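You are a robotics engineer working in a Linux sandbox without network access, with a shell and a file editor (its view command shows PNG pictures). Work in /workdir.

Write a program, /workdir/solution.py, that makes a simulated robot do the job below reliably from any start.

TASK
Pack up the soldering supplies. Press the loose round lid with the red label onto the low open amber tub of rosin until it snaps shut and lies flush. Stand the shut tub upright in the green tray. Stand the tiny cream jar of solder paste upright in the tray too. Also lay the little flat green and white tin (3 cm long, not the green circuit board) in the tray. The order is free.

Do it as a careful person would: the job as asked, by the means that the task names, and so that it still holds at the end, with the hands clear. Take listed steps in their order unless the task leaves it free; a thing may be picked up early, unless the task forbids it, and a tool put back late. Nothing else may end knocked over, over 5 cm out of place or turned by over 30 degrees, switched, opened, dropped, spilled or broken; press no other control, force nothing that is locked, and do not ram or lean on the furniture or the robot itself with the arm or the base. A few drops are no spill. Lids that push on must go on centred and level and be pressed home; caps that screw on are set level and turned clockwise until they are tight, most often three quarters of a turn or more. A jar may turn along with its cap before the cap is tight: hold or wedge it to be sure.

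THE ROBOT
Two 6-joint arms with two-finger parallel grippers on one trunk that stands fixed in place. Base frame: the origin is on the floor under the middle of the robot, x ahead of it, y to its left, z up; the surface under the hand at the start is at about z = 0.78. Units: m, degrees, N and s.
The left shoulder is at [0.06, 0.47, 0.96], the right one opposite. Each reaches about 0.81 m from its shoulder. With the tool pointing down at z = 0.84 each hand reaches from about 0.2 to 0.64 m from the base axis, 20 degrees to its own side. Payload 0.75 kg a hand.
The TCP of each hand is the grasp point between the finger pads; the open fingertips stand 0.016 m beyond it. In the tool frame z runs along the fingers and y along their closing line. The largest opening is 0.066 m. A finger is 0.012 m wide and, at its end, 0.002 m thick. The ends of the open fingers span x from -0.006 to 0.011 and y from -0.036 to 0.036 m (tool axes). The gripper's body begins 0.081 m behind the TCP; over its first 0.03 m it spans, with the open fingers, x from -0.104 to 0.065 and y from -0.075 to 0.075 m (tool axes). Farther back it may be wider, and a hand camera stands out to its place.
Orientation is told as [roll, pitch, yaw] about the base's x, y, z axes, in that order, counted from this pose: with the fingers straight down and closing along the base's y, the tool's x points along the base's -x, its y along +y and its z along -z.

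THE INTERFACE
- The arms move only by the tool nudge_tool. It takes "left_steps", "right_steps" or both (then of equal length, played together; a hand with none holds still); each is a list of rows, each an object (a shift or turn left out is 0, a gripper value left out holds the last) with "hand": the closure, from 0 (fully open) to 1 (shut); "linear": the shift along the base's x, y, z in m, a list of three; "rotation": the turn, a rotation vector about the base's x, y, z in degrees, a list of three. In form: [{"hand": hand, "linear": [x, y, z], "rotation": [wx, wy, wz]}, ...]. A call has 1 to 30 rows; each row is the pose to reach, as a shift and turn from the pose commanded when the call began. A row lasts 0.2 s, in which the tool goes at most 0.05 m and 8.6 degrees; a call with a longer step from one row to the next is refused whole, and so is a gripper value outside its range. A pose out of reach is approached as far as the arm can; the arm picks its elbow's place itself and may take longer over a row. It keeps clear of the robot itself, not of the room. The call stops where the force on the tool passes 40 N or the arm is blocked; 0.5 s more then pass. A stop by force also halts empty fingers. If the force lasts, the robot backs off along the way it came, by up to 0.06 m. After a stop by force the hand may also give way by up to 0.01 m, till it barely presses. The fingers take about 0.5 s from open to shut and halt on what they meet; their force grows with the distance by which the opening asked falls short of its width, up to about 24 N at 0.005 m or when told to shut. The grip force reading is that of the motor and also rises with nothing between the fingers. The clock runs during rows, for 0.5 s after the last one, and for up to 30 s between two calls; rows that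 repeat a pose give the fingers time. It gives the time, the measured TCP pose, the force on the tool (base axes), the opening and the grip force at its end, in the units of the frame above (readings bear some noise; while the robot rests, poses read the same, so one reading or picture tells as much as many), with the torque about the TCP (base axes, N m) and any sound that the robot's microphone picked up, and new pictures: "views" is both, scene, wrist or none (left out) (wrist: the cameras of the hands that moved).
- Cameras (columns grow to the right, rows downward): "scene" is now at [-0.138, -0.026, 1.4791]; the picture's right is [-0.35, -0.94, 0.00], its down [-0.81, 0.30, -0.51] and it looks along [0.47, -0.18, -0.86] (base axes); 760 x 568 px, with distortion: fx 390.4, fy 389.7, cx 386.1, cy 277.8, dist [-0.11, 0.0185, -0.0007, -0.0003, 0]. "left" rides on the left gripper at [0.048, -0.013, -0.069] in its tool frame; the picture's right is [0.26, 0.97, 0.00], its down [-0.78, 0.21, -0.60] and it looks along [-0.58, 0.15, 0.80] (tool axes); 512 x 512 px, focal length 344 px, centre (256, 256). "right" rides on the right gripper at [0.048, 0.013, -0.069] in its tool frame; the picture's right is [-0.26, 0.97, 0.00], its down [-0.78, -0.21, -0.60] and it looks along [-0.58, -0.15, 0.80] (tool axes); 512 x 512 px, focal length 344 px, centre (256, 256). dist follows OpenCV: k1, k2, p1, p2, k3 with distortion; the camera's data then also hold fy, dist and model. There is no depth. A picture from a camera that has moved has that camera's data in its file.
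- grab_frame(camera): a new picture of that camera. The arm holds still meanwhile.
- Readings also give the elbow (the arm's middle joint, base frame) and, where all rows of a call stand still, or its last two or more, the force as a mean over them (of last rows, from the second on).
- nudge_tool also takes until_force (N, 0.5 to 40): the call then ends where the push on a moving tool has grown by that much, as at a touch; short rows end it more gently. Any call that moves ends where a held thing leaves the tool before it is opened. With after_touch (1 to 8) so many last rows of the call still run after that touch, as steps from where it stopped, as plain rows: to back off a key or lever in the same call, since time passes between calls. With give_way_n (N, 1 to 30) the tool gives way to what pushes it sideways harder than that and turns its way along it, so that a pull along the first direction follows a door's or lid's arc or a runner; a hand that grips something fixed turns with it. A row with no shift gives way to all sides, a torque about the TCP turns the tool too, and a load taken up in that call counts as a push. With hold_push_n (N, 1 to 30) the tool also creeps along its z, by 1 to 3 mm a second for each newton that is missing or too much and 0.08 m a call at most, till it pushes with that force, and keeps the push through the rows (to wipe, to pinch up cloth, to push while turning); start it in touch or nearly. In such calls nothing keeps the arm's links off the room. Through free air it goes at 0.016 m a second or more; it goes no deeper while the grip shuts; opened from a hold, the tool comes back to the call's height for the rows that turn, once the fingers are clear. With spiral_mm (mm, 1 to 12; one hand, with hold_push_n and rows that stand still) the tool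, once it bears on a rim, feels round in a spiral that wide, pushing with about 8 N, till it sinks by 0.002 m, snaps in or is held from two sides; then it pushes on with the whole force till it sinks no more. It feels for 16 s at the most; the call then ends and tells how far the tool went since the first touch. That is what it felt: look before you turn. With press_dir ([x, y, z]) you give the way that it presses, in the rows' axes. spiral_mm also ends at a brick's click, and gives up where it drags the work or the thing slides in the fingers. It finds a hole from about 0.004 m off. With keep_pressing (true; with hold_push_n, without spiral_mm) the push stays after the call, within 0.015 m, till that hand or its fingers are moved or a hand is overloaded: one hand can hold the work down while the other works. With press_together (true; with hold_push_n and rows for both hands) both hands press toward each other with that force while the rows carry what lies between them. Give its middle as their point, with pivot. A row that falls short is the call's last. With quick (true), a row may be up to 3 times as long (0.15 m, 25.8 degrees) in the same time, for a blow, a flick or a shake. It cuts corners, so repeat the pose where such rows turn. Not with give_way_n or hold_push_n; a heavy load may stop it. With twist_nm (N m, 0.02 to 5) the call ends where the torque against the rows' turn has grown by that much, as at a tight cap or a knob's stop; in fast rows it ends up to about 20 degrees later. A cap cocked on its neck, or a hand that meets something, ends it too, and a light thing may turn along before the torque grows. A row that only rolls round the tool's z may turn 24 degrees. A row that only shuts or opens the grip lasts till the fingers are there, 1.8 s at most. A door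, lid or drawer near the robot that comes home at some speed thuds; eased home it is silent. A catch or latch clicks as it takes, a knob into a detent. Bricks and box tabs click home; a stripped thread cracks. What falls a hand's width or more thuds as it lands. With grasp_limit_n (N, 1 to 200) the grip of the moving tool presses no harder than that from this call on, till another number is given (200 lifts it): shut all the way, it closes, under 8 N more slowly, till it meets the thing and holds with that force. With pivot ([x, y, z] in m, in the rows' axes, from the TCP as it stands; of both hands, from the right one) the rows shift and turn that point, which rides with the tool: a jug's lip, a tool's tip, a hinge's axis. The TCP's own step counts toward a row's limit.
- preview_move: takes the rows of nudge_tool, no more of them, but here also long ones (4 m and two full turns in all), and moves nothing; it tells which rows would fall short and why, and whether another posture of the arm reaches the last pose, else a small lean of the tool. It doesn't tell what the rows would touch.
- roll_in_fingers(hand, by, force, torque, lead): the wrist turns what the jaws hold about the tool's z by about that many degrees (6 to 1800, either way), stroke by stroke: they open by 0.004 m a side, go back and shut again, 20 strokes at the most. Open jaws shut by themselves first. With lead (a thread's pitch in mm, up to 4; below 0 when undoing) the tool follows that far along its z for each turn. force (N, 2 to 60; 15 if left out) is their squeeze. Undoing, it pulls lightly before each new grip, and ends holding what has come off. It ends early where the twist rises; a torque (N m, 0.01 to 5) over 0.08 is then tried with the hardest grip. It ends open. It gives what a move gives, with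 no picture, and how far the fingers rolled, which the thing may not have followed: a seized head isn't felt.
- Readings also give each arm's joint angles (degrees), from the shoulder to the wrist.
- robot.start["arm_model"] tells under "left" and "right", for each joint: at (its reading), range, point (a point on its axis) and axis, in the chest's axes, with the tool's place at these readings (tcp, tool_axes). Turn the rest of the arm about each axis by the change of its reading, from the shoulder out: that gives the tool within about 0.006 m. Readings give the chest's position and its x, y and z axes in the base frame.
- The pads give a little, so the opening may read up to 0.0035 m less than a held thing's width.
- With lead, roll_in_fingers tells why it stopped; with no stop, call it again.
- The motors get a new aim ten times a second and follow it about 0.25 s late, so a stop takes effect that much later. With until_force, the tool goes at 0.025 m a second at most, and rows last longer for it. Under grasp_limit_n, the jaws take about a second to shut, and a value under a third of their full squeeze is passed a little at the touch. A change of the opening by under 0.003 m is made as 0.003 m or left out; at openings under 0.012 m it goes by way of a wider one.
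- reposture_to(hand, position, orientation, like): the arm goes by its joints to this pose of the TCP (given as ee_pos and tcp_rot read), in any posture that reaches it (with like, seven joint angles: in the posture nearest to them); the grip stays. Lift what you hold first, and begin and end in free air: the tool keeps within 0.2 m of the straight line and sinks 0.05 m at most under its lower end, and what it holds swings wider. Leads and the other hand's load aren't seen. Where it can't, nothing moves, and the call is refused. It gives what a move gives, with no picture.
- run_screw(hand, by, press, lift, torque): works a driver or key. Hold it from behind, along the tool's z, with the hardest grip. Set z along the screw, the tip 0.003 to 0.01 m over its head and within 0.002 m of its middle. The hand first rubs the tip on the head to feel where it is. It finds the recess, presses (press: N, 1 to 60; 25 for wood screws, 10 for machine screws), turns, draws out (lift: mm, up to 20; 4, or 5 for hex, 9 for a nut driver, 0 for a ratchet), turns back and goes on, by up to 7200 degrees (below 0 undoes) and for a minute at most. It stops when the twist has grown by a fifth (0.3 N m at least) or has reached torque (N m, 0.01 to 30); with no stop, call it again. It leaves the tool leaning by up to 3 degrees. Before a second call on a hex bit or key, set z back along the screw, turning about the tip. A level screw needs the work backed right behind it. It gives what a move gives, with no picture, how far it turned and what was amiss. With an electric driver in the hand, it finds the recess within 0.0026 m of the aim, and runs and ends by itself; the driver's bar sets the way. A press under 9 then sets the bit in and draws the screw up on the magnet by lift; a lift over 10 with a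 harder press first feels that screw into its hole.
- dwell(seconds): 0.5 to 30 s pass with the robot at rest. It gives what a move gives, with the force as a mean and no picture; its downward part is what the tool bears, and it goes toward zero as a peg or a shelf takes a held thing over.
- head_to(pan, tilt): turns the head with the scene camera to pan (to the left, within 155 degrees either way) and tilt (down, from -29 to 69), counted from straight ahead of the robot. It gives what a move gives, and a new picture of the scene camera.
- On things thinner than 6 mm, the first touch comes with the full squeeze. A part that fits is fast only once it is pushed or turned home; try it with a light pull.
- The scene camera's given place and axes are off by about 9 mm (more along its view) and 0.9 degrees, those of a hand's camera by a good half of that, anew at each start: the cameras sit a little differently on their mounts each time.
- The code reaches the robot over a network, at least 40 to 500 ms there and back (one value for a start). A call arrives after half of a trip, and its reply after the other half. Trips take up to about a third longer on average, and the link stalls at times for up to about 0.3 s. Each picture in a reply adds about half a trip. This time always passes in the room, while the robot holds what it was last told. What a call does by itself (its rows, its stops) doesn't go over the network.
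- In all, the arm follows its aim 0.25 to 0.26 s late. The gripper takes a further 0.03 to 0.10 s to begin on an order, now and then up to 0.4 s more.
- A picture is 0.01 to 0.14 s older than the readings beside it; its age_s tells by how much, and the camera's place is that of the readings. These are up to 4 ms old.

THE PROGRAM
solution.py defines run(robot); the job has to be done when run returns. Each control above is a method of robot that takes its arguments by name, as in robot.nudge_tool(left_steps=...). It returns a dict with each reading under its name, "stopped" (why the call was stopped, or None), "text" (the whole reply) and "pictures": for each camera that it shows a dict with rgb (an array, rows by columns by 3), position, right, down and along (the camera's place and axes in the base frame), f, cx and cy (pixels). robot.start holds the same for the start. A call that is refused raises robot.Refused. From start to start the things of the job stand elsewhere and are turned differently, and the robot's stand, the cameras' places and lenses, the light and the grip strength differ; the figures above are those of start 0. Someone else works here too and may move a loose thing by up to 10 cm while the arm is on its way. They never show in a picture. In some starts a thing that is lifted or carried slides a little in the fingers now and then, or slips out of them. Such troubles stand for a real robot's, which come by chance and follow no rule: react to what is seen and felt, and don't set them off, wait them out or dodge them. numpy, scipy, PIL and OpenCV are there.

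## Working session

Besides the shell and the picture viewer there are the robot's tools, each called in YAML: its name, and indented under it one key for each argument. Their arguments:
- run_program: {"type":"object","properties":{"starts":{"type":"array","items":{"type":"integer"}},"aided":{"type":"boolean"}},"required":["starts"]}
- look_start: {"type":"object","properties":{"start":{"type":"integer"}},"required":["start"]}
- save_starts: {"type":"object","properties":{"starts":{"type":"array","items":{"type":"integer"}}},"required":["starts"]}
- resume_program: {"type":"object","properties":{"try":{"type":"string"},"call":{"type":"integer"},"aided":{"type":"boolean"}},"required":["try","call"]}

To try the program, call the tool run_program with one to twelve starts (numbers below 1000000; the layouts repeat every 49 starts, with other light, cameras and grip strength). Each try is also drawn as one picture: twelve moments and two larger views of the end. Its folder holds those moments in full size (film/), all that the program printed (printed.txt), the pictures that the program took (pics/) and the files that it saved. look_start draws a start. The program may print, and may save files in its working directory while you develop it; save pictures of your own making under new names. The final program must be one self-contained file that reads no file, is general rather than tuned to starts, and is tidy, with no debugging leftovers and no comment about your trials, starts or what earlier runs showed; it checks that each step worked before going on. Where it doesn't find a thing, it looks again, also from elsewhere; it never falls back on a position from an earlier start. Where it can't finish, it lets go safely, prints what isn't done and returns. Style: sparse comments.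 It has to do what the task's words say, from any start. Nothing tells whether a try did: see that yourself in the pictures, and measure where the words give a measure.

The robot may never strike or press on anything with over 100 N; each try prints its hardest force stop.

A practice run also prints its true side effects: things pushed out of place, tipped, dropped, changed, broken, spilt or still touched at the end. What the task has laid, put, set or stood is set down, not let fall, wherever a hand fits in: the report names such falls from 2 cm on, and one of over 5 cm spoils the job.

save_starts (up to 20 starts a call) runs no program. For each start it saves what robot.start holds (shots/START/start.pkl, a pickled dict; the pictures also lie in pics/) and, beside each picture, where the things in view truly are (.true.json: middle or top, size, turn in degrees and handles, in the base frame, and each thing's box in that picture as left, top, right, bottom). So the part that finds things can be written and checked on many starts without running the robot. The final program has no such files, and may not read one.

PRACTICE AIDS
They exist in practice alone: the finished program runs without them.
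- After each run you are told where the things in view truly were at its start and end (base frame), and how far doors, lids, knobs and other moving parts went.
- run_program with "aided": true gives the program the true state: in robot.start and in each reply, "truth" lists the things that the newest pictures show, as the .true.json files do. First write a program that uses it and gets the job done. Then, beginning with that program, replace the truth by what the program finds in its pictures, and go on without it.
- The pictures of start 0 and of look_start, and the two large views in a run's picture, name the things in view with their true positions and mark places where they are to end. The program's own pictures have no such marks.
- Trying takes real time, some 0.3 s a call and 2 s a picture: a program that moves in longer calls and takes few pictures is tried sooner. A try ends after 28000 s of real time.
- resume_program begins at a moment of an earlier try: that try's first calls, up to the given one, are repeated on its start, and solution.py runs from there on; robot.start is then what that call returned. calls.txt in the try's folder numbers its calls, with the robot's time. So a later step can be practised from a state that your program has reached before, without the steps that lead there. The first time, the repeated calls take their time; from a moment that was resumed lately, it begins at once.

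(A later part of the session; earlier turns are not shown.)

View /tmp/s1.png

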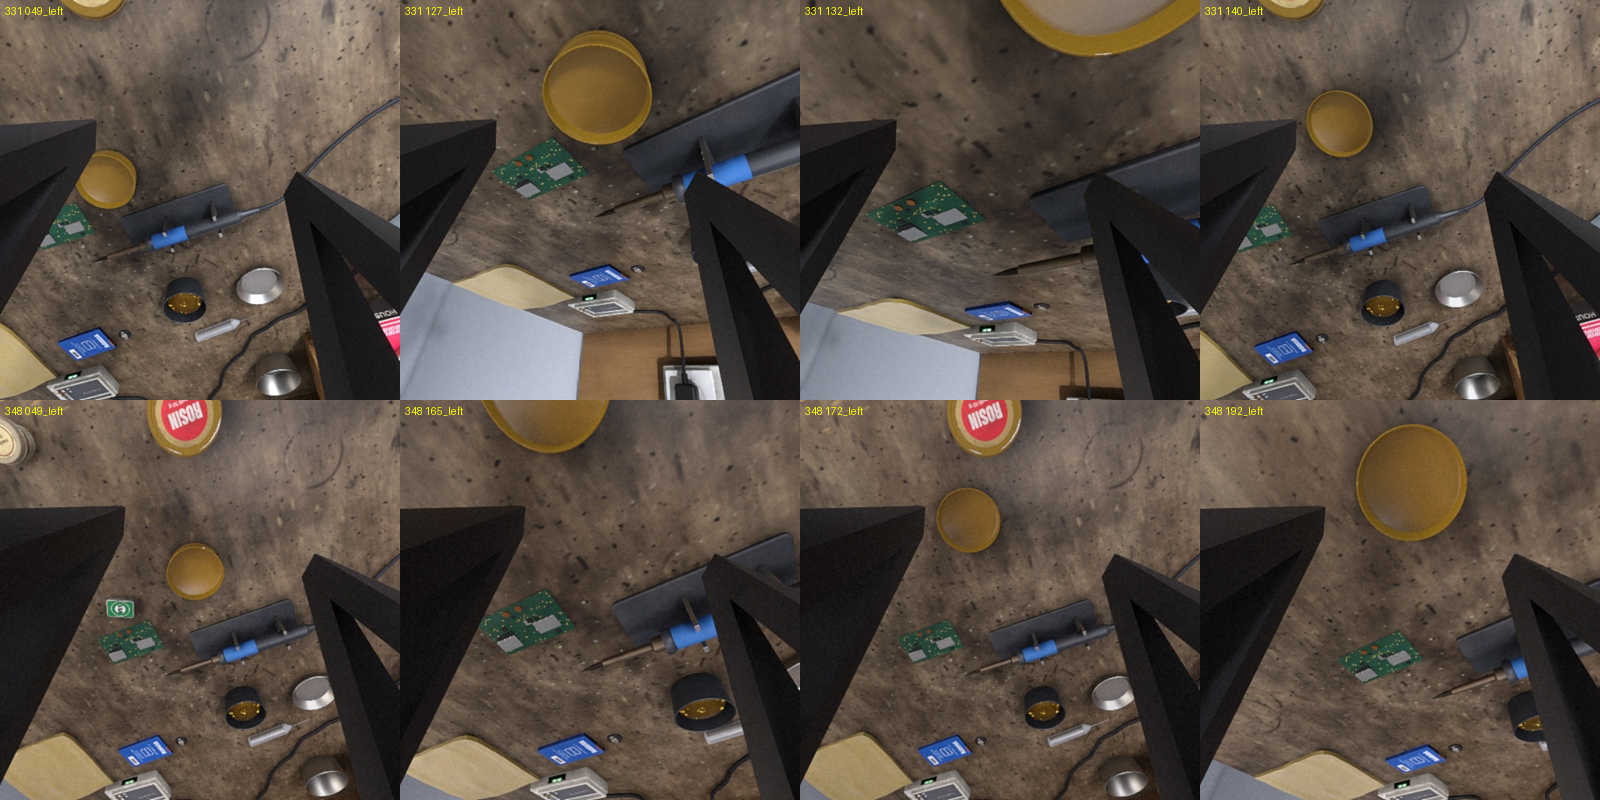

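run_program:
  starts: [351,352,353,354,355,356,357,358,359,360,361,362]

```text
start 351: the program ran to its end; ended at 480 s after 241 calls; force stops 0; side effects: none; picture: runs/045_start351/film.png
truly, at the start (base frame, m): rosin tub middle [0.449, -0.043, 0.791], turned -43.0 degrees; solder wick tin middle [0.51, 0.056, 0.783], turned 77.0 degrees; finished tray top [0.51, -0.212, 0.784], turned 87.0 degrees; solder paste jar middle [0.35, -0.04, 0.795], turned -90.0 degrees; lid middle [0.38, 0.1, 0.784], turned -90.0 degrees; lid middle [0.35, -0.04, 0.807], turned -90.0 degrees; tray for finished repairs middle [0.51, -0.212, 0.793], turned 87.0 degrees; soldering iron middle [0.615, 0.076, 0.811], turned 0.0 degrees; speaker board middle [0.575, -0.05, 0.781], turned -90.0 degrees; iron rest middle [0.615, 0.085, 0.8], turned -90.0 degrees; iron cord middle [0.602, 0.348, 0.786]; brass wool middle [0.725, 0.05, 0.794]; brass wool pot middle [0.725, 0.05, 0.795], turned -90.0 degrees
truly, at the end (base frame, m): rosin tub middle [0.551, -0.219, 0.795], turned -25.0 degrees; solder wick tin middle [0.492, -0.214, 0.787], turned 17.0 degrees; finished tray top [0.511, -0.216, 0.784], turned 87.0 degrees; solder paste jar middle [0.449, -0.213, 0.799], turned -135.0 degrees; lid middle [0.449, -0.213, 0.811], turned -135.0 degrees; tray for finished repairs middle [0.511, -0.216, 0.793], turned 87.0 degrees; lid middle [0.551, -0.219, 0.804], turned -92.0 degrees; iron cord middle [0.602, 0.348, 0.786]; SIM adapter middle [0.682, 0.373, 0.781], turned 4.0 degrees; station heat knob middle [0.699, 0.364, 0.807], turned to -120.0 degrees (shut -120.0, open 120.0); plastic card middle [0.716, 0.406, 0.78], turned -178.0 degrees
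truly, parts that move: station heat knob turns from -120 (shut) to 120 (open) degrees: -120 at the start, -120 to -120 on the way, -120 at the end; top drawer slides from 0 (shut) to 273 (open) mm: 0 at the start, 0 to 0 on the way, 0 at the end

start 352: the program ran to its end; ended at 501 s after 266 calls; force stops 0; side effects: none; picture: runs/045_start352/film.png
truly, at the start (base frame, m): rosin tub middle [0.377, -0.031, 0.791], turned 11.0 degrees; solder wick tin middle [0.374, -0.098, 0.783], turned -32.0 degrees; finished tray top [0.414, -0.222, 0.784], turned -70.0 degrees; solder paste jar middle [0.25, -0.09, 0.795], turned -90.0 degrees; lid middle [0.28, 0.05, 0.784], turned -90.0 degrees; tray for finished repairs middle [0.414, -0.222, 0.793], turned -70.0 degrees; lid middle [0.25, -0.09, 0.807], turned -90.0 degrees; yellow cloth middle [0.661, -0.334, 0.783], its own corners [[0.58, -0.262, 0.787], [0.59, -0.409, 0.783], [0.737, -0.404, 0.784], [0.724, -0.26, 0.783]], 100% lying open; soldering iron middle [0.515, 0.026, 0.811], turned 0.0 degrees; iron rest middle [0.515, 0.035, 0.8], turned -90.0 degrees; speaker board middle [0.475, -0.1, 0.781], turned -90.0 degrees; spare battery middle [0.672, -0.175, 0.782], turned 94.0 degrees; brass wool middle [0.625, 0.0, 0.794]; iron cord middle [0.502, 0.298, 0.786]; brass wool pot middle [0.625, 0.0, 0.795], turned -90.0 degrees; battery charger middle [0.76, -0.23, 0.789], turned -90.0 degrees
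truly, at the end (base frame, m): rosin tub middle [0.454, -0.207, 0.795], turned 31.0 degrees; solder wick tin middle [0.398, -0.228, 0.787], turned -62.0 degrees; finished tray top [0.414, -0.222, 0.784], turned -70.0 degrees; solder paste jar middle [0.359, -0.242, 0.799], turned -119.0 degrees; lid middle [0.359, -0.242, 0.811], turned -119.0 degrees; tray for finished repairs middle [0.414, -0.222, 0.793], turned -70.0 degrees; iron cord middle [0.502, 0.298, 0.786]; lid middle [0.454, -0.207, 0.804], turned -76.0 degrees; station heat knob middle [0.599, 0.314, 0.807], turned to -120.0 degrees (shut -120.0, open 120.0); SIM adapter middle [0.582, 0.323, 0.781], turned 4.0 degrees; plastic card middle [0.615, 0.357, 0.78], turned -178.0 degrees; sticker film middle [0.628, 0.404, 0.781], turned -166.0 degrees; SIM adapter middle [0.646, 0.446, 0.78], turned -147.0 degrees; soldering station middle [0.638, 0.294, 0.805], turned -148.0 degrees; yellow cloth middle [0.661, -0.334, 0.783], its own corners [[0.58, -0.262, 0.787], [0.59, -0.409, 0.783], [0.737, -0.404, 0.784], [0.724, -0.26, 0.783]], 100% lying open; connector strip middle [0.669, 0.411, 0.781], turned -165.0 degrees
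truly, parts that move: station heat knob turns from -120 (shut) to 120 (open) degrees: -120 at the start, -120 to -120 on the way, -120 at the end; station power switch turns from -10 (shut) to 10 (open) degrees: -10 at the start, -10 to -10 on the way, -10 at the end
Trying again: the tub is not where it was.

start 353: the program ran to its end; ended at 382 s after 193 calls; force stops 0; side effects: none; picture: runs/045_start353/film.png
truly, at the start (base frame, m): rosin tub middle [0.525, 0.089, 0.791], turned -139.0 degrees; solder wick tin middle [0.455, -0.019, 0.783], turned -149.0 degrees; finished tray top [0.468, -0.231, 0.784], turned 12.0 degrees; solder paste jar middle [0.35, -0.04, 0.795], turned -90.0 degrees; tray for finished repairs middle [0.468, -0.231, 0.793], turned 12.0 degrees; charging socket middle [0.605, 0.695, 0.781], turned -80.0 degrees; charging socket middle [0.595, 0.876, 0.781], turned -40.0 degrees; yellow cloth middle [0.761, -0.284, 0.783], its own corners [[0.68, -0.212, 0.787], [0.69, -0.359, 0.783], [0.837, -0.354, 0.784], [0.824, -0.21, 0.783]], 100% lying open; speaker board middle [0.575, -0.05, 0.781], turned -90.0 degrees; lid middle [0.35, -0.04, 0.807], turned -90.0 degrees; earphone bud middle [0.646, 0.872, 1.078], turned -91.0 degrees; USB cable plug middle [0.668, 0.878, 0.898], turned -92.0 degrees; USB cable plug middle [0.689, 0.881, 0.863], turned -100.0 degrees; USB cable plug middle [0.71, 0.868, 0.859], turned -90.0 degrees; USB cable middle [0.67, 0.882, 1.118]; flux syringe middle [0.678, 0.892, 0.789], turned -155.0 degrees
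truly, at the end (base frame, m): rosin tub middle [0.459, -0.186, 0.795], turned -156.0 degrees; solder wick tin middle [0.472, -0.246, 0.787], turned -73.0 degrees; finished tray top [0.468, -0.231, 0.784], turned 12.0 degrees; solder paste jar middle [0.481, -0.293, 0.799], turned -59.0 degrees; lid middle [0.481, -0.293, 0.811], turned -59.0 degrees; tray for finished repairs middle [0.468, -0.231, 0.793], turned 12.0 degrees; lid middle [0.459, -0.186, 0.804], turned -99.0 degrees; iron cord middle [0.602, 0.348, 0.786]; station heat knob middle [0.699, 0.364, 0.807], turned to -120.0 degrees (shut -120.0, open 120.0); plastic card middle [0.715, 0.407, 0.78], turned -178.0 degrees
truly, parts that move: station heat knob turns from -120 (shut) to 120 (open) degrees: -120 at the start, -120 to -120 on the way, -120 at the end; top drawer slides from 0 (shut) to 273 (open) mm: 0 at the start, 0 to 0 on the way, 0 at the end

start 354: the program ran to its end; ended at 437 s after 225 calls; force stops 0; side effects: none; picture: runs/045_start354/film.png
truly, at the start (base frame, m): rosin tub middle [0.413, 0.049, 0.791], turned 12.0 degrees; solder wick tin middle [0.338, -0.04, 0.783], turned -9.0 degrees; finished tray top [0.382, -0.289, 0.784], turned 32.0 degrees; solder paste jar middle [0.3, -0.09, 0.795], turned -90.0 degrees; lid middle [0.33, 0.05, 0.784], turned -90.0 degrees; lid middle [0.3, -0.09, 0.807], turned -90.0 degrees; tray for finished repairs middle [0.382, -0.289, 0.793], turned 32.0 degrees; soldering iron middle [0.565, 0.026, 0.811], turned 0.0 degrees; iron rest middle [0.565, 0.035, 0.8], turned -90.0 degrees; speaker board middle [0.525, -0.1, 0.781], turned -90.0 degrees; iron cord middle [0.552, 0.298, 0.786]; brass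 wool middle [0.675, 0.0, 0.794]; brass wool pot middle [0.675, 0.0, 0.795], turned -90.0 degrees; screw dish middle [0.695, 0.1, 0.787], turned -90.0 degrees; yellow cloth middle [0.711, -0.334, 0.783], its own corners [[0.63, -0.262, 0.787], [0.64, -0.409, 0.783], [0.787, -0.404, 0.784], [0.774, -0.26, 0.783]], 100% lying open; station heat knob middle [0.649, 0.314, 0.807], turned to -120.0 degrees (shut -120.0, open 120.0)
truly, at the end (base frame, m): rosin tub middle [0.407, -0.327, 0.795], turned -78.0 degrees; solder wick tin middle [0.373, -0.275, 0.787], turned -130.0 degrees; finished tray top [0.382, -0.289, 0.784], turned 32.0 degrees; solder paste jar middle [0.347, -0.235, 0.799], turned -44.0 degrees; lid middle [0.407, -0.327, 0.804], turned 166.0 degrees; tray for finished repairs middle [0.382, -0.289, 0.793], turned 32.0 degrees; lid middle [0.347, -0.235, 0.811], turned -44.0 degrees; iron cord middle [0.552, 0.298, 0.786]; station heat knob middle [0.649, 0.314, 0.807], turned to -120.0 degrees (shut -120.0, open 120.0); SIM adapter middle [0.632, 0.323, 0.781], turned 4.0 degrees; plastic card middle [0.665, 0.357, 0.78], turned -178.0 degrees; sticker film middle [0.678, 0.404, 0.781], turned -166.0 degrees; speaker board middle [0.525, -0.1, 0.781], turned -90.0 degrees; SIM adapter middle [0.696, 0.446, 0.78], turned -147.0 degrees; yellow cloth middle [0.711, -0.334, 0.783], its own corners [[0.63, -0.262, 0.787], [0.64, -0.409, 0.783], [0.787, -0.404, 0.784], [0.774, -0.26, 0.783]], 100% lying open; soldering station middle [0.688, 0.294, 0.805], turned -148.0 degrees
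truly, parts that move: station heat knob turns from -120 (shut) to 120 (open) degrees: -120 at the start, -120 to -120 on the way, -120 at the end; station power switch turns from -10 (shut) to 10 (open) degrees: -10 at the start, -10 to -10 on the way, -10 at the end

start 355: the program ran to its end; ended at 386 s after 183 calls; force stops 0; side effects: none; picture: runs/045_start355/film.png
truly, at the start (base frame, m): rosin tub middle [0.423, 0.142, 0.791], turned -87.0 degrees; solder wick tin middle [0.321, -0.018, 0.783], turned 172.0 degrees; finished tray top [0.393, -0.187, 0.784], turned -77.0 degrees; solder paste jar middle [0.25, 0.01, 0.795], turned -90.0 degrees; tray for finished repairs middle [0.393, -0.187, 0.793], turned -77.0 degrees; lid middle [0.28, 0.15, 0.784], turned -90.0 degrees; lid middle [0.25, 0.01, 0.807], turned -90.0 degrees; soldering iron middle [0.515, 0.126, 0.811], turned 0.0 degrees; iron rest middle [0.515, 0.135, 0.8], turned -90.0 degrees; speaker board middle [0.475, 0.0, 0.781], turned -90.0 degrees; brass wool middle [0.625, 0.1, 0.794]; brass wool pot middle [0.625, 0.1, 0.795], turned -90.0 degrees; yellow cloth middle [0.661, -0.234, 0.783], its own corners [[0.58, -0.162, 0.787], [0.59, -0.309, 0.783], [0.737, -0.304, 0.784], [0.724, -0.161, 0.783]], 100% lying open; screw dish middle [0.645, 0.2, 0.787], turned -90.0 degrees; iron cord middle [0.502, 0.398, 0.786]; spare battery middle [0.672, -0.075, 0.782], turned 94.0 degrees
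truly, at the end (base frame, m): rosin tub middle [0.432, -0.177, 0.795], turned -112.0 degrees; solder wick tin middle [0.374, -0.193, 0.787], turned 127.0 degrees; finished tray top [0.393, -0.187, 0.784], turned -77.0 degrees; solder paste jar middle [0.33, -0.202, 0.799], turned -135.0 degrees; iron cord middle [0.502, 0.398, 0.786]; lid middle [0.33, -0.202, 0.811], turned -135.0 degrees; tray for finished repairs middle [0.393, -0.187, 0.793], turned -77.0 degrees; lid middle [0.432, -0.177, 0.804], turned -99.0 degrees; station heat knob middle [0.599, 0.414, 0.807], turned to -120.0 degrees (shut -120.0, open 120.0); SIM adapter middle [0.582, 0.423, 0.781], turned 4.0 degrees; plastic card middle [0.616, 0.456, 0.78], turned -178.0 degrees; soldering station middle [0.638, 0.394, 0.805], turned -148.0 degrees; soldering iron middle [0.515, 0.126, 0.811], turned 0.0 degrees; sticker film middle [0.628, 0.504, 0.781], turned -166.0 degrees; iron rest middle [0.515, 0.135, 0.8], turned -90.0 degrees; SIM adapter middle [0.646, 0.546, 0.78], turned -147.0 degrees
truly, parts that move: station heat knob turns from -120 (shut) to 120 (open) degrees: -120 at the start, -120 to -120 on the way, -120 at the end

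start 356: the program ran to its end; ended at 387 s after 203 calls; force stops 0; side effects: none; picture: runs/045_start356/film.png
truly, at the start (base frame, m): rosin tub middle [0.47, 0.113, 0.791], turned -130.0 degrees; solder wick tin middle [0.381, -0.028, 0.783], turned -140.0 degrees; finished tray top [0.417, -0.169, 0.784], turned -106.0 degrees; solder paste jar middle [0.3, -0.04, 0.795], turned -90.0 degrees; lid middle [0.33, 0.1, 0.784], turned -90.0 degrees; lid middle [0.3, -0.04, 0.807], turned -90.0 degrees; tray for finished repairs middle [0.417, -0.169, 0.793], turned -106.0 degrees; speaker board middle [0.525, -0.05, 0.781], turned -90.0 degrees; soldering iron middle [0.565, 0.076, 0.811], turned 0.0 degrees; iron rest middle [0.565, 0.085, 0.8], turned -90.0 degrees
truly, at the end (base frame, m): rosin tub middle [0.458, -0.18, 0.795], turned -172.0 degrees; solder wick tin middle [0.402, -0.165, 0.787], turned 174.0 degrees; finished tray top [0.417, -0.169, 0.784], turned -106.0 degrees; solder paste jar middle [0.357, -0.152, 0.799], turned -149.0 degrees; iron cord middle [0.552, 0.348, 0.786]; lid middle [0.357, -0.152, 0.811], turned -149.0 degrees; lid middle [0.458, -0.18, 0.804], turned -130.0 degrees; tray for finished repairs middle [0.417, -0.169, 0.793], turned -106.0 degrees; station heat knob middle [0.649, 0.364, 0.807], turned to -120.0 degrees (shut -120.0, open 120.0); plastic card middle [0.666, 0.406, 0.78], turned -178.0 degrees; sticker film middle [0.678, 0.453, 0.781], turned -166.0 degrees; soldering station middle [0.688, 0.344, 0.805], turned -148.0 degrees; soldering iron middle [0.565, 0.076, 0.811], turned 0.0 degrees
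truly, parts that move: station heat knob turns from -120 (shut) to 120 (open) degrees: -120 at the start, -120 to -120 on the way, -120 at the end

start 357: the program ran to its end; ended at 413 s after 196 calls; force stops 0; side effects: none; picture: runs/045_start357/film.png
truly, at the start (base frame, m): rosin tub middle [0.421, 0.19, 0.791], turned -13.0 degrees; solder wick tin middle [0.429, -0.021, 0.783], turned 19.0 degrees; finished tray top [0.314, -0.162, 0.784], turned -163.0 degrees; solder paste jar middle [0.3, 0.01, 0.795], turned -90.0 degrees; lid middle [0.33, 0.15, 0.784], turned -90.0 degrees; tray for finished repairs middle [0.314, -0.162, 0.793], turned -163.0 degrees; lid middle [0.3, 0.01, 0.807], turned -90.0 degrees; soldering iron middle [0.565, 0.126, 0.811], turned 0.0 degrees; iron rest middle [0.565, 0.135, 0.8], turned -90.0 degrees; speaker board middle [0.525, 0.0, 0.781], turned -90.0 degrees; iron cord middle [0.552, 0.398, 0.786]; brass wool middle [0.675, 0.1, 0.794]; brass wool pot middle [0.675, 0.1, 0.795], turned -90.0 degrees
truly, at the end (base frame, m): rosin tub middle [0.302, -0.117, 0.795], turned -47.0 degrees; solder wick tin middle [0.32, -0.177, 0.787], turned 110.0 degrees; finished tray top [0.315, -0.161, 0.784], turned -163.0 degrees; solder paste jar middle [0.332, -0.22, 0.799], turned -59.0 degrees; lid middle [0.332, -0.22, 0.811], turned -59.0 degrees; iron cord middle [0.552, 0.398, 0.786]; tray for finished repairs middle [0.315, -0.161, 0.793], turned -163.0 degrees; lid middle [0.302, -0.117, 0.804], turned -108.0 degrees; station heat knob middle [0.649, 0.414, 0.807], turned to -120.0 degrees (shut -120.0, open 120.0); plastic card middle [0.665, 0.457, 0.78], turned -178.0 degrees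; soldering iron middle [0.565, 0.126, 0.811], turned 0.0 degrees; soldering station middle [0.688, 0.394, 0.805], turned -148.0 degrees; sticker film middle [0.678, 0.504, 0.781], turned -166.0 degrees; iron rest middle [0.565, 0.135, 0.8], turned -90.0 degrees
truly, parts that move: station heat knob turns from -120 (shut) to 120 (open) degrees: -120 at the start, -120 to -120 on the way, -120 at the end

start 358: the program ran to its end; ended at 393 s after 194 calls; force stops 0; side effects: none; picture: runs/045_start358/film.png
truly, at the start (base frame, m): rosin tub middle [0.467, 0.057, 0.791], turned -77.0 degrees; solder wick tin middle [0.44, -0.063, 0.783], turned -115.0 degrees; finished tray top [0.438, -0.221, 0.784], turned -78.0 degrees; solder paste jar middle [0.35, -0.04, 0.795], turned -90.0 degrees; lid middle [0.35, -0.04, 0.807], turned -90.0 degrees; lid middle [0.38, 0.1, 0.784], turned -90.0 degrees; tray for finished repairs middle [0.438, -0.221, 0.793], turned -78.0 degrees; speaker board middle [0.575, -0.05, 0.781], turned -90.0 degrees; soldering iron middle [0.615, 0.076, 0.811], turned 0.0 degrees; iron rest middle [0.615, 0.085, 0.8], turned -90.0 degrees; brass wool middle [0.725, 0.05, 0.794]; brass wool pot middle [0.725, 0.05, 0.795], turned -90.0 degrees; iron cord middle [0.602, 0.348, 0.786]; screw dish middle [0.745, 0.15, 0.787], turned -90.0 degrees
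truly, at the end (base frame, m): rosin tub middle [0.482, -0.213, 0.795], turned -92.0 degrees; solder wick tin middle [0.421, -0.222, 0.787], turned -144.0 degrees; finished tray top [0.438, -0.221, 0.784], turned -78.0 degrees; solder paste jar middle [0.375, -0.235, 0.799], turned -119.0 degrees; lid middle [0.375, -0.235, 0.811], turned -119.0 degrees; tray for finished repairs middle [0.438, -0.221, 0.793], turned -78.0 degrees; lid middle [0.482, -0.213, 0.804], turned -98.0 degrees; iron cord middle [0.602, 0.348, 0.786]; SIM adapter middle [0.682, 0.373, 0.781], turned 4.0 degrees; station heat knob middle [0.699, 0.364, 0.807], turned to -120.0 degrees (shut -120.0, open 120.0); plastic card middle [0.715, 0.407, 0.78], turned -178.0 degrees
truly, parts that move: station heat knob turns from -120 (shut) to 120 (open) degrees: -120 at the start, -120 to -120 on the way, -120 at the end; top drawer slides from 0 (shut) to 273 (open) mm: 0 at the start, 0 to 0 on the way, 0 at the end

start 359: the program ran to its end; ended at 415 s after 202 calls; force stops 0; side effects: none; picture: runs/045_start359/film.png
truly, at the start (base frame, m): rosin tub middle [0.421, 0.085, 0.791], turned 49.0 degrees; solder wick tin middle [0.462, -0.182, 0.783], turned 91.0 degrees; finished tray top [0.334, -0.174, 0.784], turned 99.0 degrees; solder paste jar middle [0.3, -0.04, 0.795], turned -90.0 degrees; lid middle [0.3, -0.04, 0.807], turned -90.0 degrees; lid middle [0.33, 0.1, 0.784], turned -90.0 degrees; tray for finished repairs middle [0.334, -0.174, 0.793], turned 99.0 degrees; speaker board middle [0.525, -0.05, 0.781], turned -90.0 degrees; soldering iron middle [0.565, 0.076, 0.811], turned 0.0 degrees; iron rest middle [0.565, 0.085, 0.8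], turned -90.0 degrees
truly, at the end (base frame, m): rosin tub middle [0.375, -0.169, 0.795], turned 37.0 degrees; solder wick tin middle [0.318, -0.174, 0.787], turned 121.0 degrees; finished tray top [0.334, -0.174, 0.784], turned 99.0 degrees; solder paste jar middle [0.273, -0.181, 0.799], turned -120.0 degrees; lid middle [0.273, -0.181, 0.811], turned -120.0 degrees; lid middle [0.375, -0.169, 0.804], turned -99.0 degrees; tray for finished repairs middle [0.334, -0.174, 0.793], turned 99.0 degrees; iron cord middle [0.552, 0.348, 0.786]; station heat knob middle [0.649, 0.364, 0.807], turned to -120.0 degrees (shut -120.0, open 120.0); SIM adapter middle [0.632, 0.373, 0.781], turned 4.0 degrees; plastic card middle [0.666, 0.406, 0.78], turned -178.0 degrees; sticker film middle [0.678, 0.453, 0.781], turned -166.0 degrees; soldering station middle [0.688, 0.344, 0.805], turned -148.0 degrees; SIM adapter middle [0.696, 0.496, 0.78], turned -147.0 degrees
truly, parts that move: station heat knob turns from -120 (shut) to 120 (open) degrees: -120 at the start, -120 to -120 on the way, -120 at the end; station power switch turns from -10 (shut) to 10 (open) degrees: -10 at the start, -10 to -10 on the way, -10 at the end

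start 360: the program ran to its end; ended at 459 s after 203 calls; force stops 0; side effects: none; picture: runs/045_start360/film.png
truly, at the start (base frame, m): rosin tub middle [0.389, 0.016, 0.791], turned -173.0 degrees; solder wick tin middle [0.46, 0.033, 0.783], turned -131.0 degrees; finished tray top [0.409, -0.146, 0.784], turned 171.0 degrees; solder paste jar middle [0.3, -0.04, 0.795], turned -90.0 degrees; tray for finished repairs middle [0.409, -0.146, 0.793], turned 171.0 degrees; lid middle [0.3, -0.04, 0.807], turned -90.0 degrees; lid middle [0.33, 0.1, 0.784], turned -90.0 degrees; speaker board middle [0.525, -0.05, 0.781], turned -90.0 degrees; soldering iron middle [0.565, 0.076, 0.811], turned 0.0 degrees; iron rest middle [0.565, 0.085, 0.8], turned -90.0 degrees; yellow cloth middle [0.711, -0.284, 0.783], its own corners [[0.63, -0.212, 0.787], [0.64, -0.359, 0.783], [0.787, -0.354, 0.784], [0.774, -0.21, 0.783]], 100% lying open; spare battery middle [0.722, -0.125, 0.782], turned 94.0 degrees
truly, at the end (base frame, m): rosin tub middle [0.416, -0.105, 0.795], turned 143.0 degrees; solder wick tin middle [0.407, -0.165, 0.787], turned -129.0 degrees; finished tray top [0.409, -0.146, 0.784], turned 171.0 degrees; solder paste jar middle [0.402, -0.209, 0.799], turned -89.0 degrees; lid middle [0.402, -0.209, 0.811], turned -89.0 degrees; iron cord middle [0.552, 0.348, 0.786]; tray for finished repairs middle [0.409, -0.146, 0.793], turned 171.0 degrees; lid middle [0.416, -0.105, 0.804], turned -130.0 degrees; station heat knob middle [0.649, 0.364, 0.807], turned to -120.0 degrees (shut -120.0, open 120.0); plastic card middle [0.665, 0.407, 0.78], turned -178.0 degrees; sticker film middle [0.678, 0.454, 0.781], turned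 -166.0 degrees; soldering station middle [0.688, 0.344, 0.805], turned -148.0 degrees
truly, parts that move: station heat knob turns from -120 (shut) to 120 (open) degrees: -120 at the start, -120 to -120 on the way, -120 at the end; station power switch turns from -10 (shut) to 10 (open) degrees: -10 at the start, -10 to -10 on the way, -10 at the end

start 361: the program ran to its end; ended at 470 s after 230 calls; force stops 0; side effects: none; picture: runs/045_start361/film.png
truly, at the start (base frame, m): rosin tub middle [0.396, -0.035, 0.791], turned 58.0 degrees; solder wick tin middle [0.456, 0.113, 0.783], turned 52.0 degrees; finished tray top [0.461, -0.157, 0.784], turned 86.0 degrees; solder paste jar middle [0.3, 0.01, 0.795], turned -90.0 degrees; lid middle [0.3, 0.01, 0.807], turned -90.0 degrees; lid middle [0.33, 0.15, 0.784], turned -90.0 degrees; tray for finished repairs middle [0.461, -0.157, 0.793], turned 86.0 degrees; soldering iron middle [0.565, 0.126, 0.811], turned 0.0 degrees; speaker board middle [0.525, 0.0, 0.781], turned -90.0 degrees; iron rest middle [0.565, 0.135, 0.8], turned -90.0 degrees; brass wool middle [0.675, 0.1, 0.794]; brass wool pot middle [0.675, 0.1, 0.795], turned -90.0 degrees; yellow cloth middle [0.711, -0.234, 0.783], its own corners [[0.63, -0.162, 0.787], [0.64, -0.309, 0.783], [0.787, -0.304, 0.784], [0.774, -0.161, 0.783]], 100% lying open; iron cord middle [0.552, 0.398, 0.786]; screw dish middle [0.695, 0.2, 0.787], turned -90.0 degrees
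truly, at the end (base frame, m): rosin tub middle [0.5, -0.159, 0.795], turned 58.0 degrees; solder wick tin middle [0.441, -0.155, 0.787], turned 6.0 degrees; finished tray top [0.461, -0.157, 0.784], turned 86.0 degrees; solder paste jar middle [0.399, -0.152, 0.799], turned -149.0 degrees; iron cord middle [0.552, 0.398, 0.786]; lid middle [0.399, -0.152, 0.811], turned -149.0 degrees; tray for finished repairs middle [0.461, -0.157, 0.793], turned 86.0 degrees; lid middle [0.5, -0.159, 0.804], turned -120.0 degrees; station heat knob middle [0.649, 0.414, 0.807], turned to -120.0 degrees (shut -120.0, open 120.0); SIM adapter middle [0.632, 0.423, 0.781], turned 4.0 degrees; plastic card middle [0.666, 0.456, 0.78], turned -178.0 degrees; soldering iron middle [0.565, 0.126, 0.811], turned 0.0 degrees; soldering station middle [0.688, 0.394, 0.805], turned -148.0 degrees; sticker film middle [0.678, 0.503, 0.781], turned -166.0 degrees; iron rest middle [0.565, 0.135, 0.8], turned -90.0 degrees; SIM adapter middle [0.696, 0.546, 0.78], turned -147.0 degrees
truly, parts that move: station heat knob turns from -120 (shut) to 120 (open) degrees: -120 at the start, -120 to -120 on the way, -120 at the end; top drawer slides from 0 (shut) to 273 (open) mm: 0 at the start, 0 to 0 on the way, 0 at the end

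start 362: the program ran to its end; ended at 397 s after 188 calls; force stops 0; side effects: none; picture: runs/045_start362/film.png
truly, at the start (base frame, m): rosin tub middle [0.464, 0.088, 0.791], turned 115.0 degrees; solder wick tin middle [0.413, -0.104, 0.783], turned 152.0 degrees; finished tray top [0.393, -0.24, 0.784], turned -53.0 degrees; solder paste jar middle [0.3, -0.04, 0.795], turned -90.0 degrees; lid middle [0.33, 0.1, 0.784], turned -90.0 degrees; lid middle [0.3, -0.04, 0.807], turned -90.0 degrees; soldering iron middle [0.565, 0.076, 0.811], turned 0.0 degrees; speaker board middle [0.525, -0.05, 0.781], turned -90.0 degrees; iron rest middle [0.565, 0.085, 0.8], turned -90.0 degrees; tray for finished repairs middle [0.393, -0.24, 0.793], turned -53.0 degrees; brass wool middle [0.675, 0.05, 0.794]; brass wool pot middle [0.675, 0.05, 0.795], turned -90.0 degrees; iron cord middle [0.552, 0.348, 0.786]; screw dish middle [0.695, 0.15, 0.787], turned -90.0 degrees; new speaker middle [0.725, -0.065, 0.782], turned -90.0 degrees
truly, at the end (base frame, m): rosin tub middle [0.427, -0.215, 0.795], turned 27.0 degrees; solder wick tin middle [0.38, -0.252, 0.787], turned 123.0 degrees; finished tray top [0.393, -0.24, 0.784], turned -53.0 degrees; solder paste jar middle [0.348, -0.273, 0.799], turned -118.0 degrees; lid middle [0.348, -0.273, 0.811], turned -118.0 degrees; tray for finished repairs middle [0.393, -0.24, 0.793], turned -53.0 degrees; lid middle [0.427, -0.215, 0.804], turned -174.0 degrees; iron cord middle [0.552, 0.348, 0.786]; station heat knob middle [0.649, 0.364, 0.807], turned to -120.0 degrees (shut -120.0, open 120.0); SIM adapter middle [0.632, 0.373, 0.781], turned 4.0 degrees; plastic card middle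 [0.666, 0.406, 0.78], turned -178.0 degrees; sticker film middle [0.678, 0.453, 0.781], turned -166.0 degrees; soldering station middle [0.688, 0.344, 0.805], turned -148.0 degrees; SIM adapter middle [0.696, 0.496, 0.78], turned -147.0 degrees; soldering iron middle [0.565, 0.076, 0.811], turned 0.0 degrees
truly, parts that move: station heat knob turns from -120 (shut) to 120 (open) degrees: -120 at the start, -120 to -120 on the way, -120 at the end; station power switch turns from -10 (shut) to 10 (open) degrees: -10 at the start, -10 to -10 on the way, -10 at the end
```

```bash
cd /workdir; cmp solution.py dev/final_044.py && echo same; ls runs | tail -4; cat runs/045_start351/printed.txt; ls runs/045_start351/pics | grep png | tr '\n' ' '; echo; ls dev
```

```text
same
045_start359
045_start360
045_start361
045_start362
000_left.png 000_right.png 000_scene.png 004_left.png 007_left.png 010_left.png 012_left.png 015_left.png 018_left.png 021_left.png 025_right.png 028_right.png 030_right.png 033_right.png 036_right.png 038_right.png 041_right.png 046_left.png 049_left.png 051_left.png 056_right.png 058_right.png 061_right.png 065_right.png 070_right.png 079_right.png 082_right.png 093_right.png 095_right.png 101_left.png 105_left.png 117_left.png 120_left.png 128_left.png 134_right.png 139_right.png 158_right.png 161_right.png 176_right.png 178_right.png 182_right.png 186_right.png 191_right.png 194_right.png 201_right.png 207_left.png 211_left.png 219_left.png 221_left.png 229_left.png 234_left.png 241_right.png 245_right.png 263_right.png 266_right.png 277_right.png 279_right.png 
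__pycache__
calib_proto.py
cast.py
chk.py
chk2.py
crop.py
dims.py
final_044.py
fing.py
fric.py
fric2.py
fric3.py
good_020.py
jplot.py
kin.py
lib.py
m.png
m2.png
mk.sh
mkdrop.sh
mkseat.sh
mont.py
odd.py
sfm.py
sfm2.py
sfm3.py
show.py
spoil.py
src_v1
src_v2
stats.py
sum.sh
t1.py
t2.py
t3.py
t4.py
tile.py
tr.sh
z_collect.py
z_drop.py
z_glare.py
z_head.py
z_lid.py
z_run1.py
z_seat.py
z_tail.py
```

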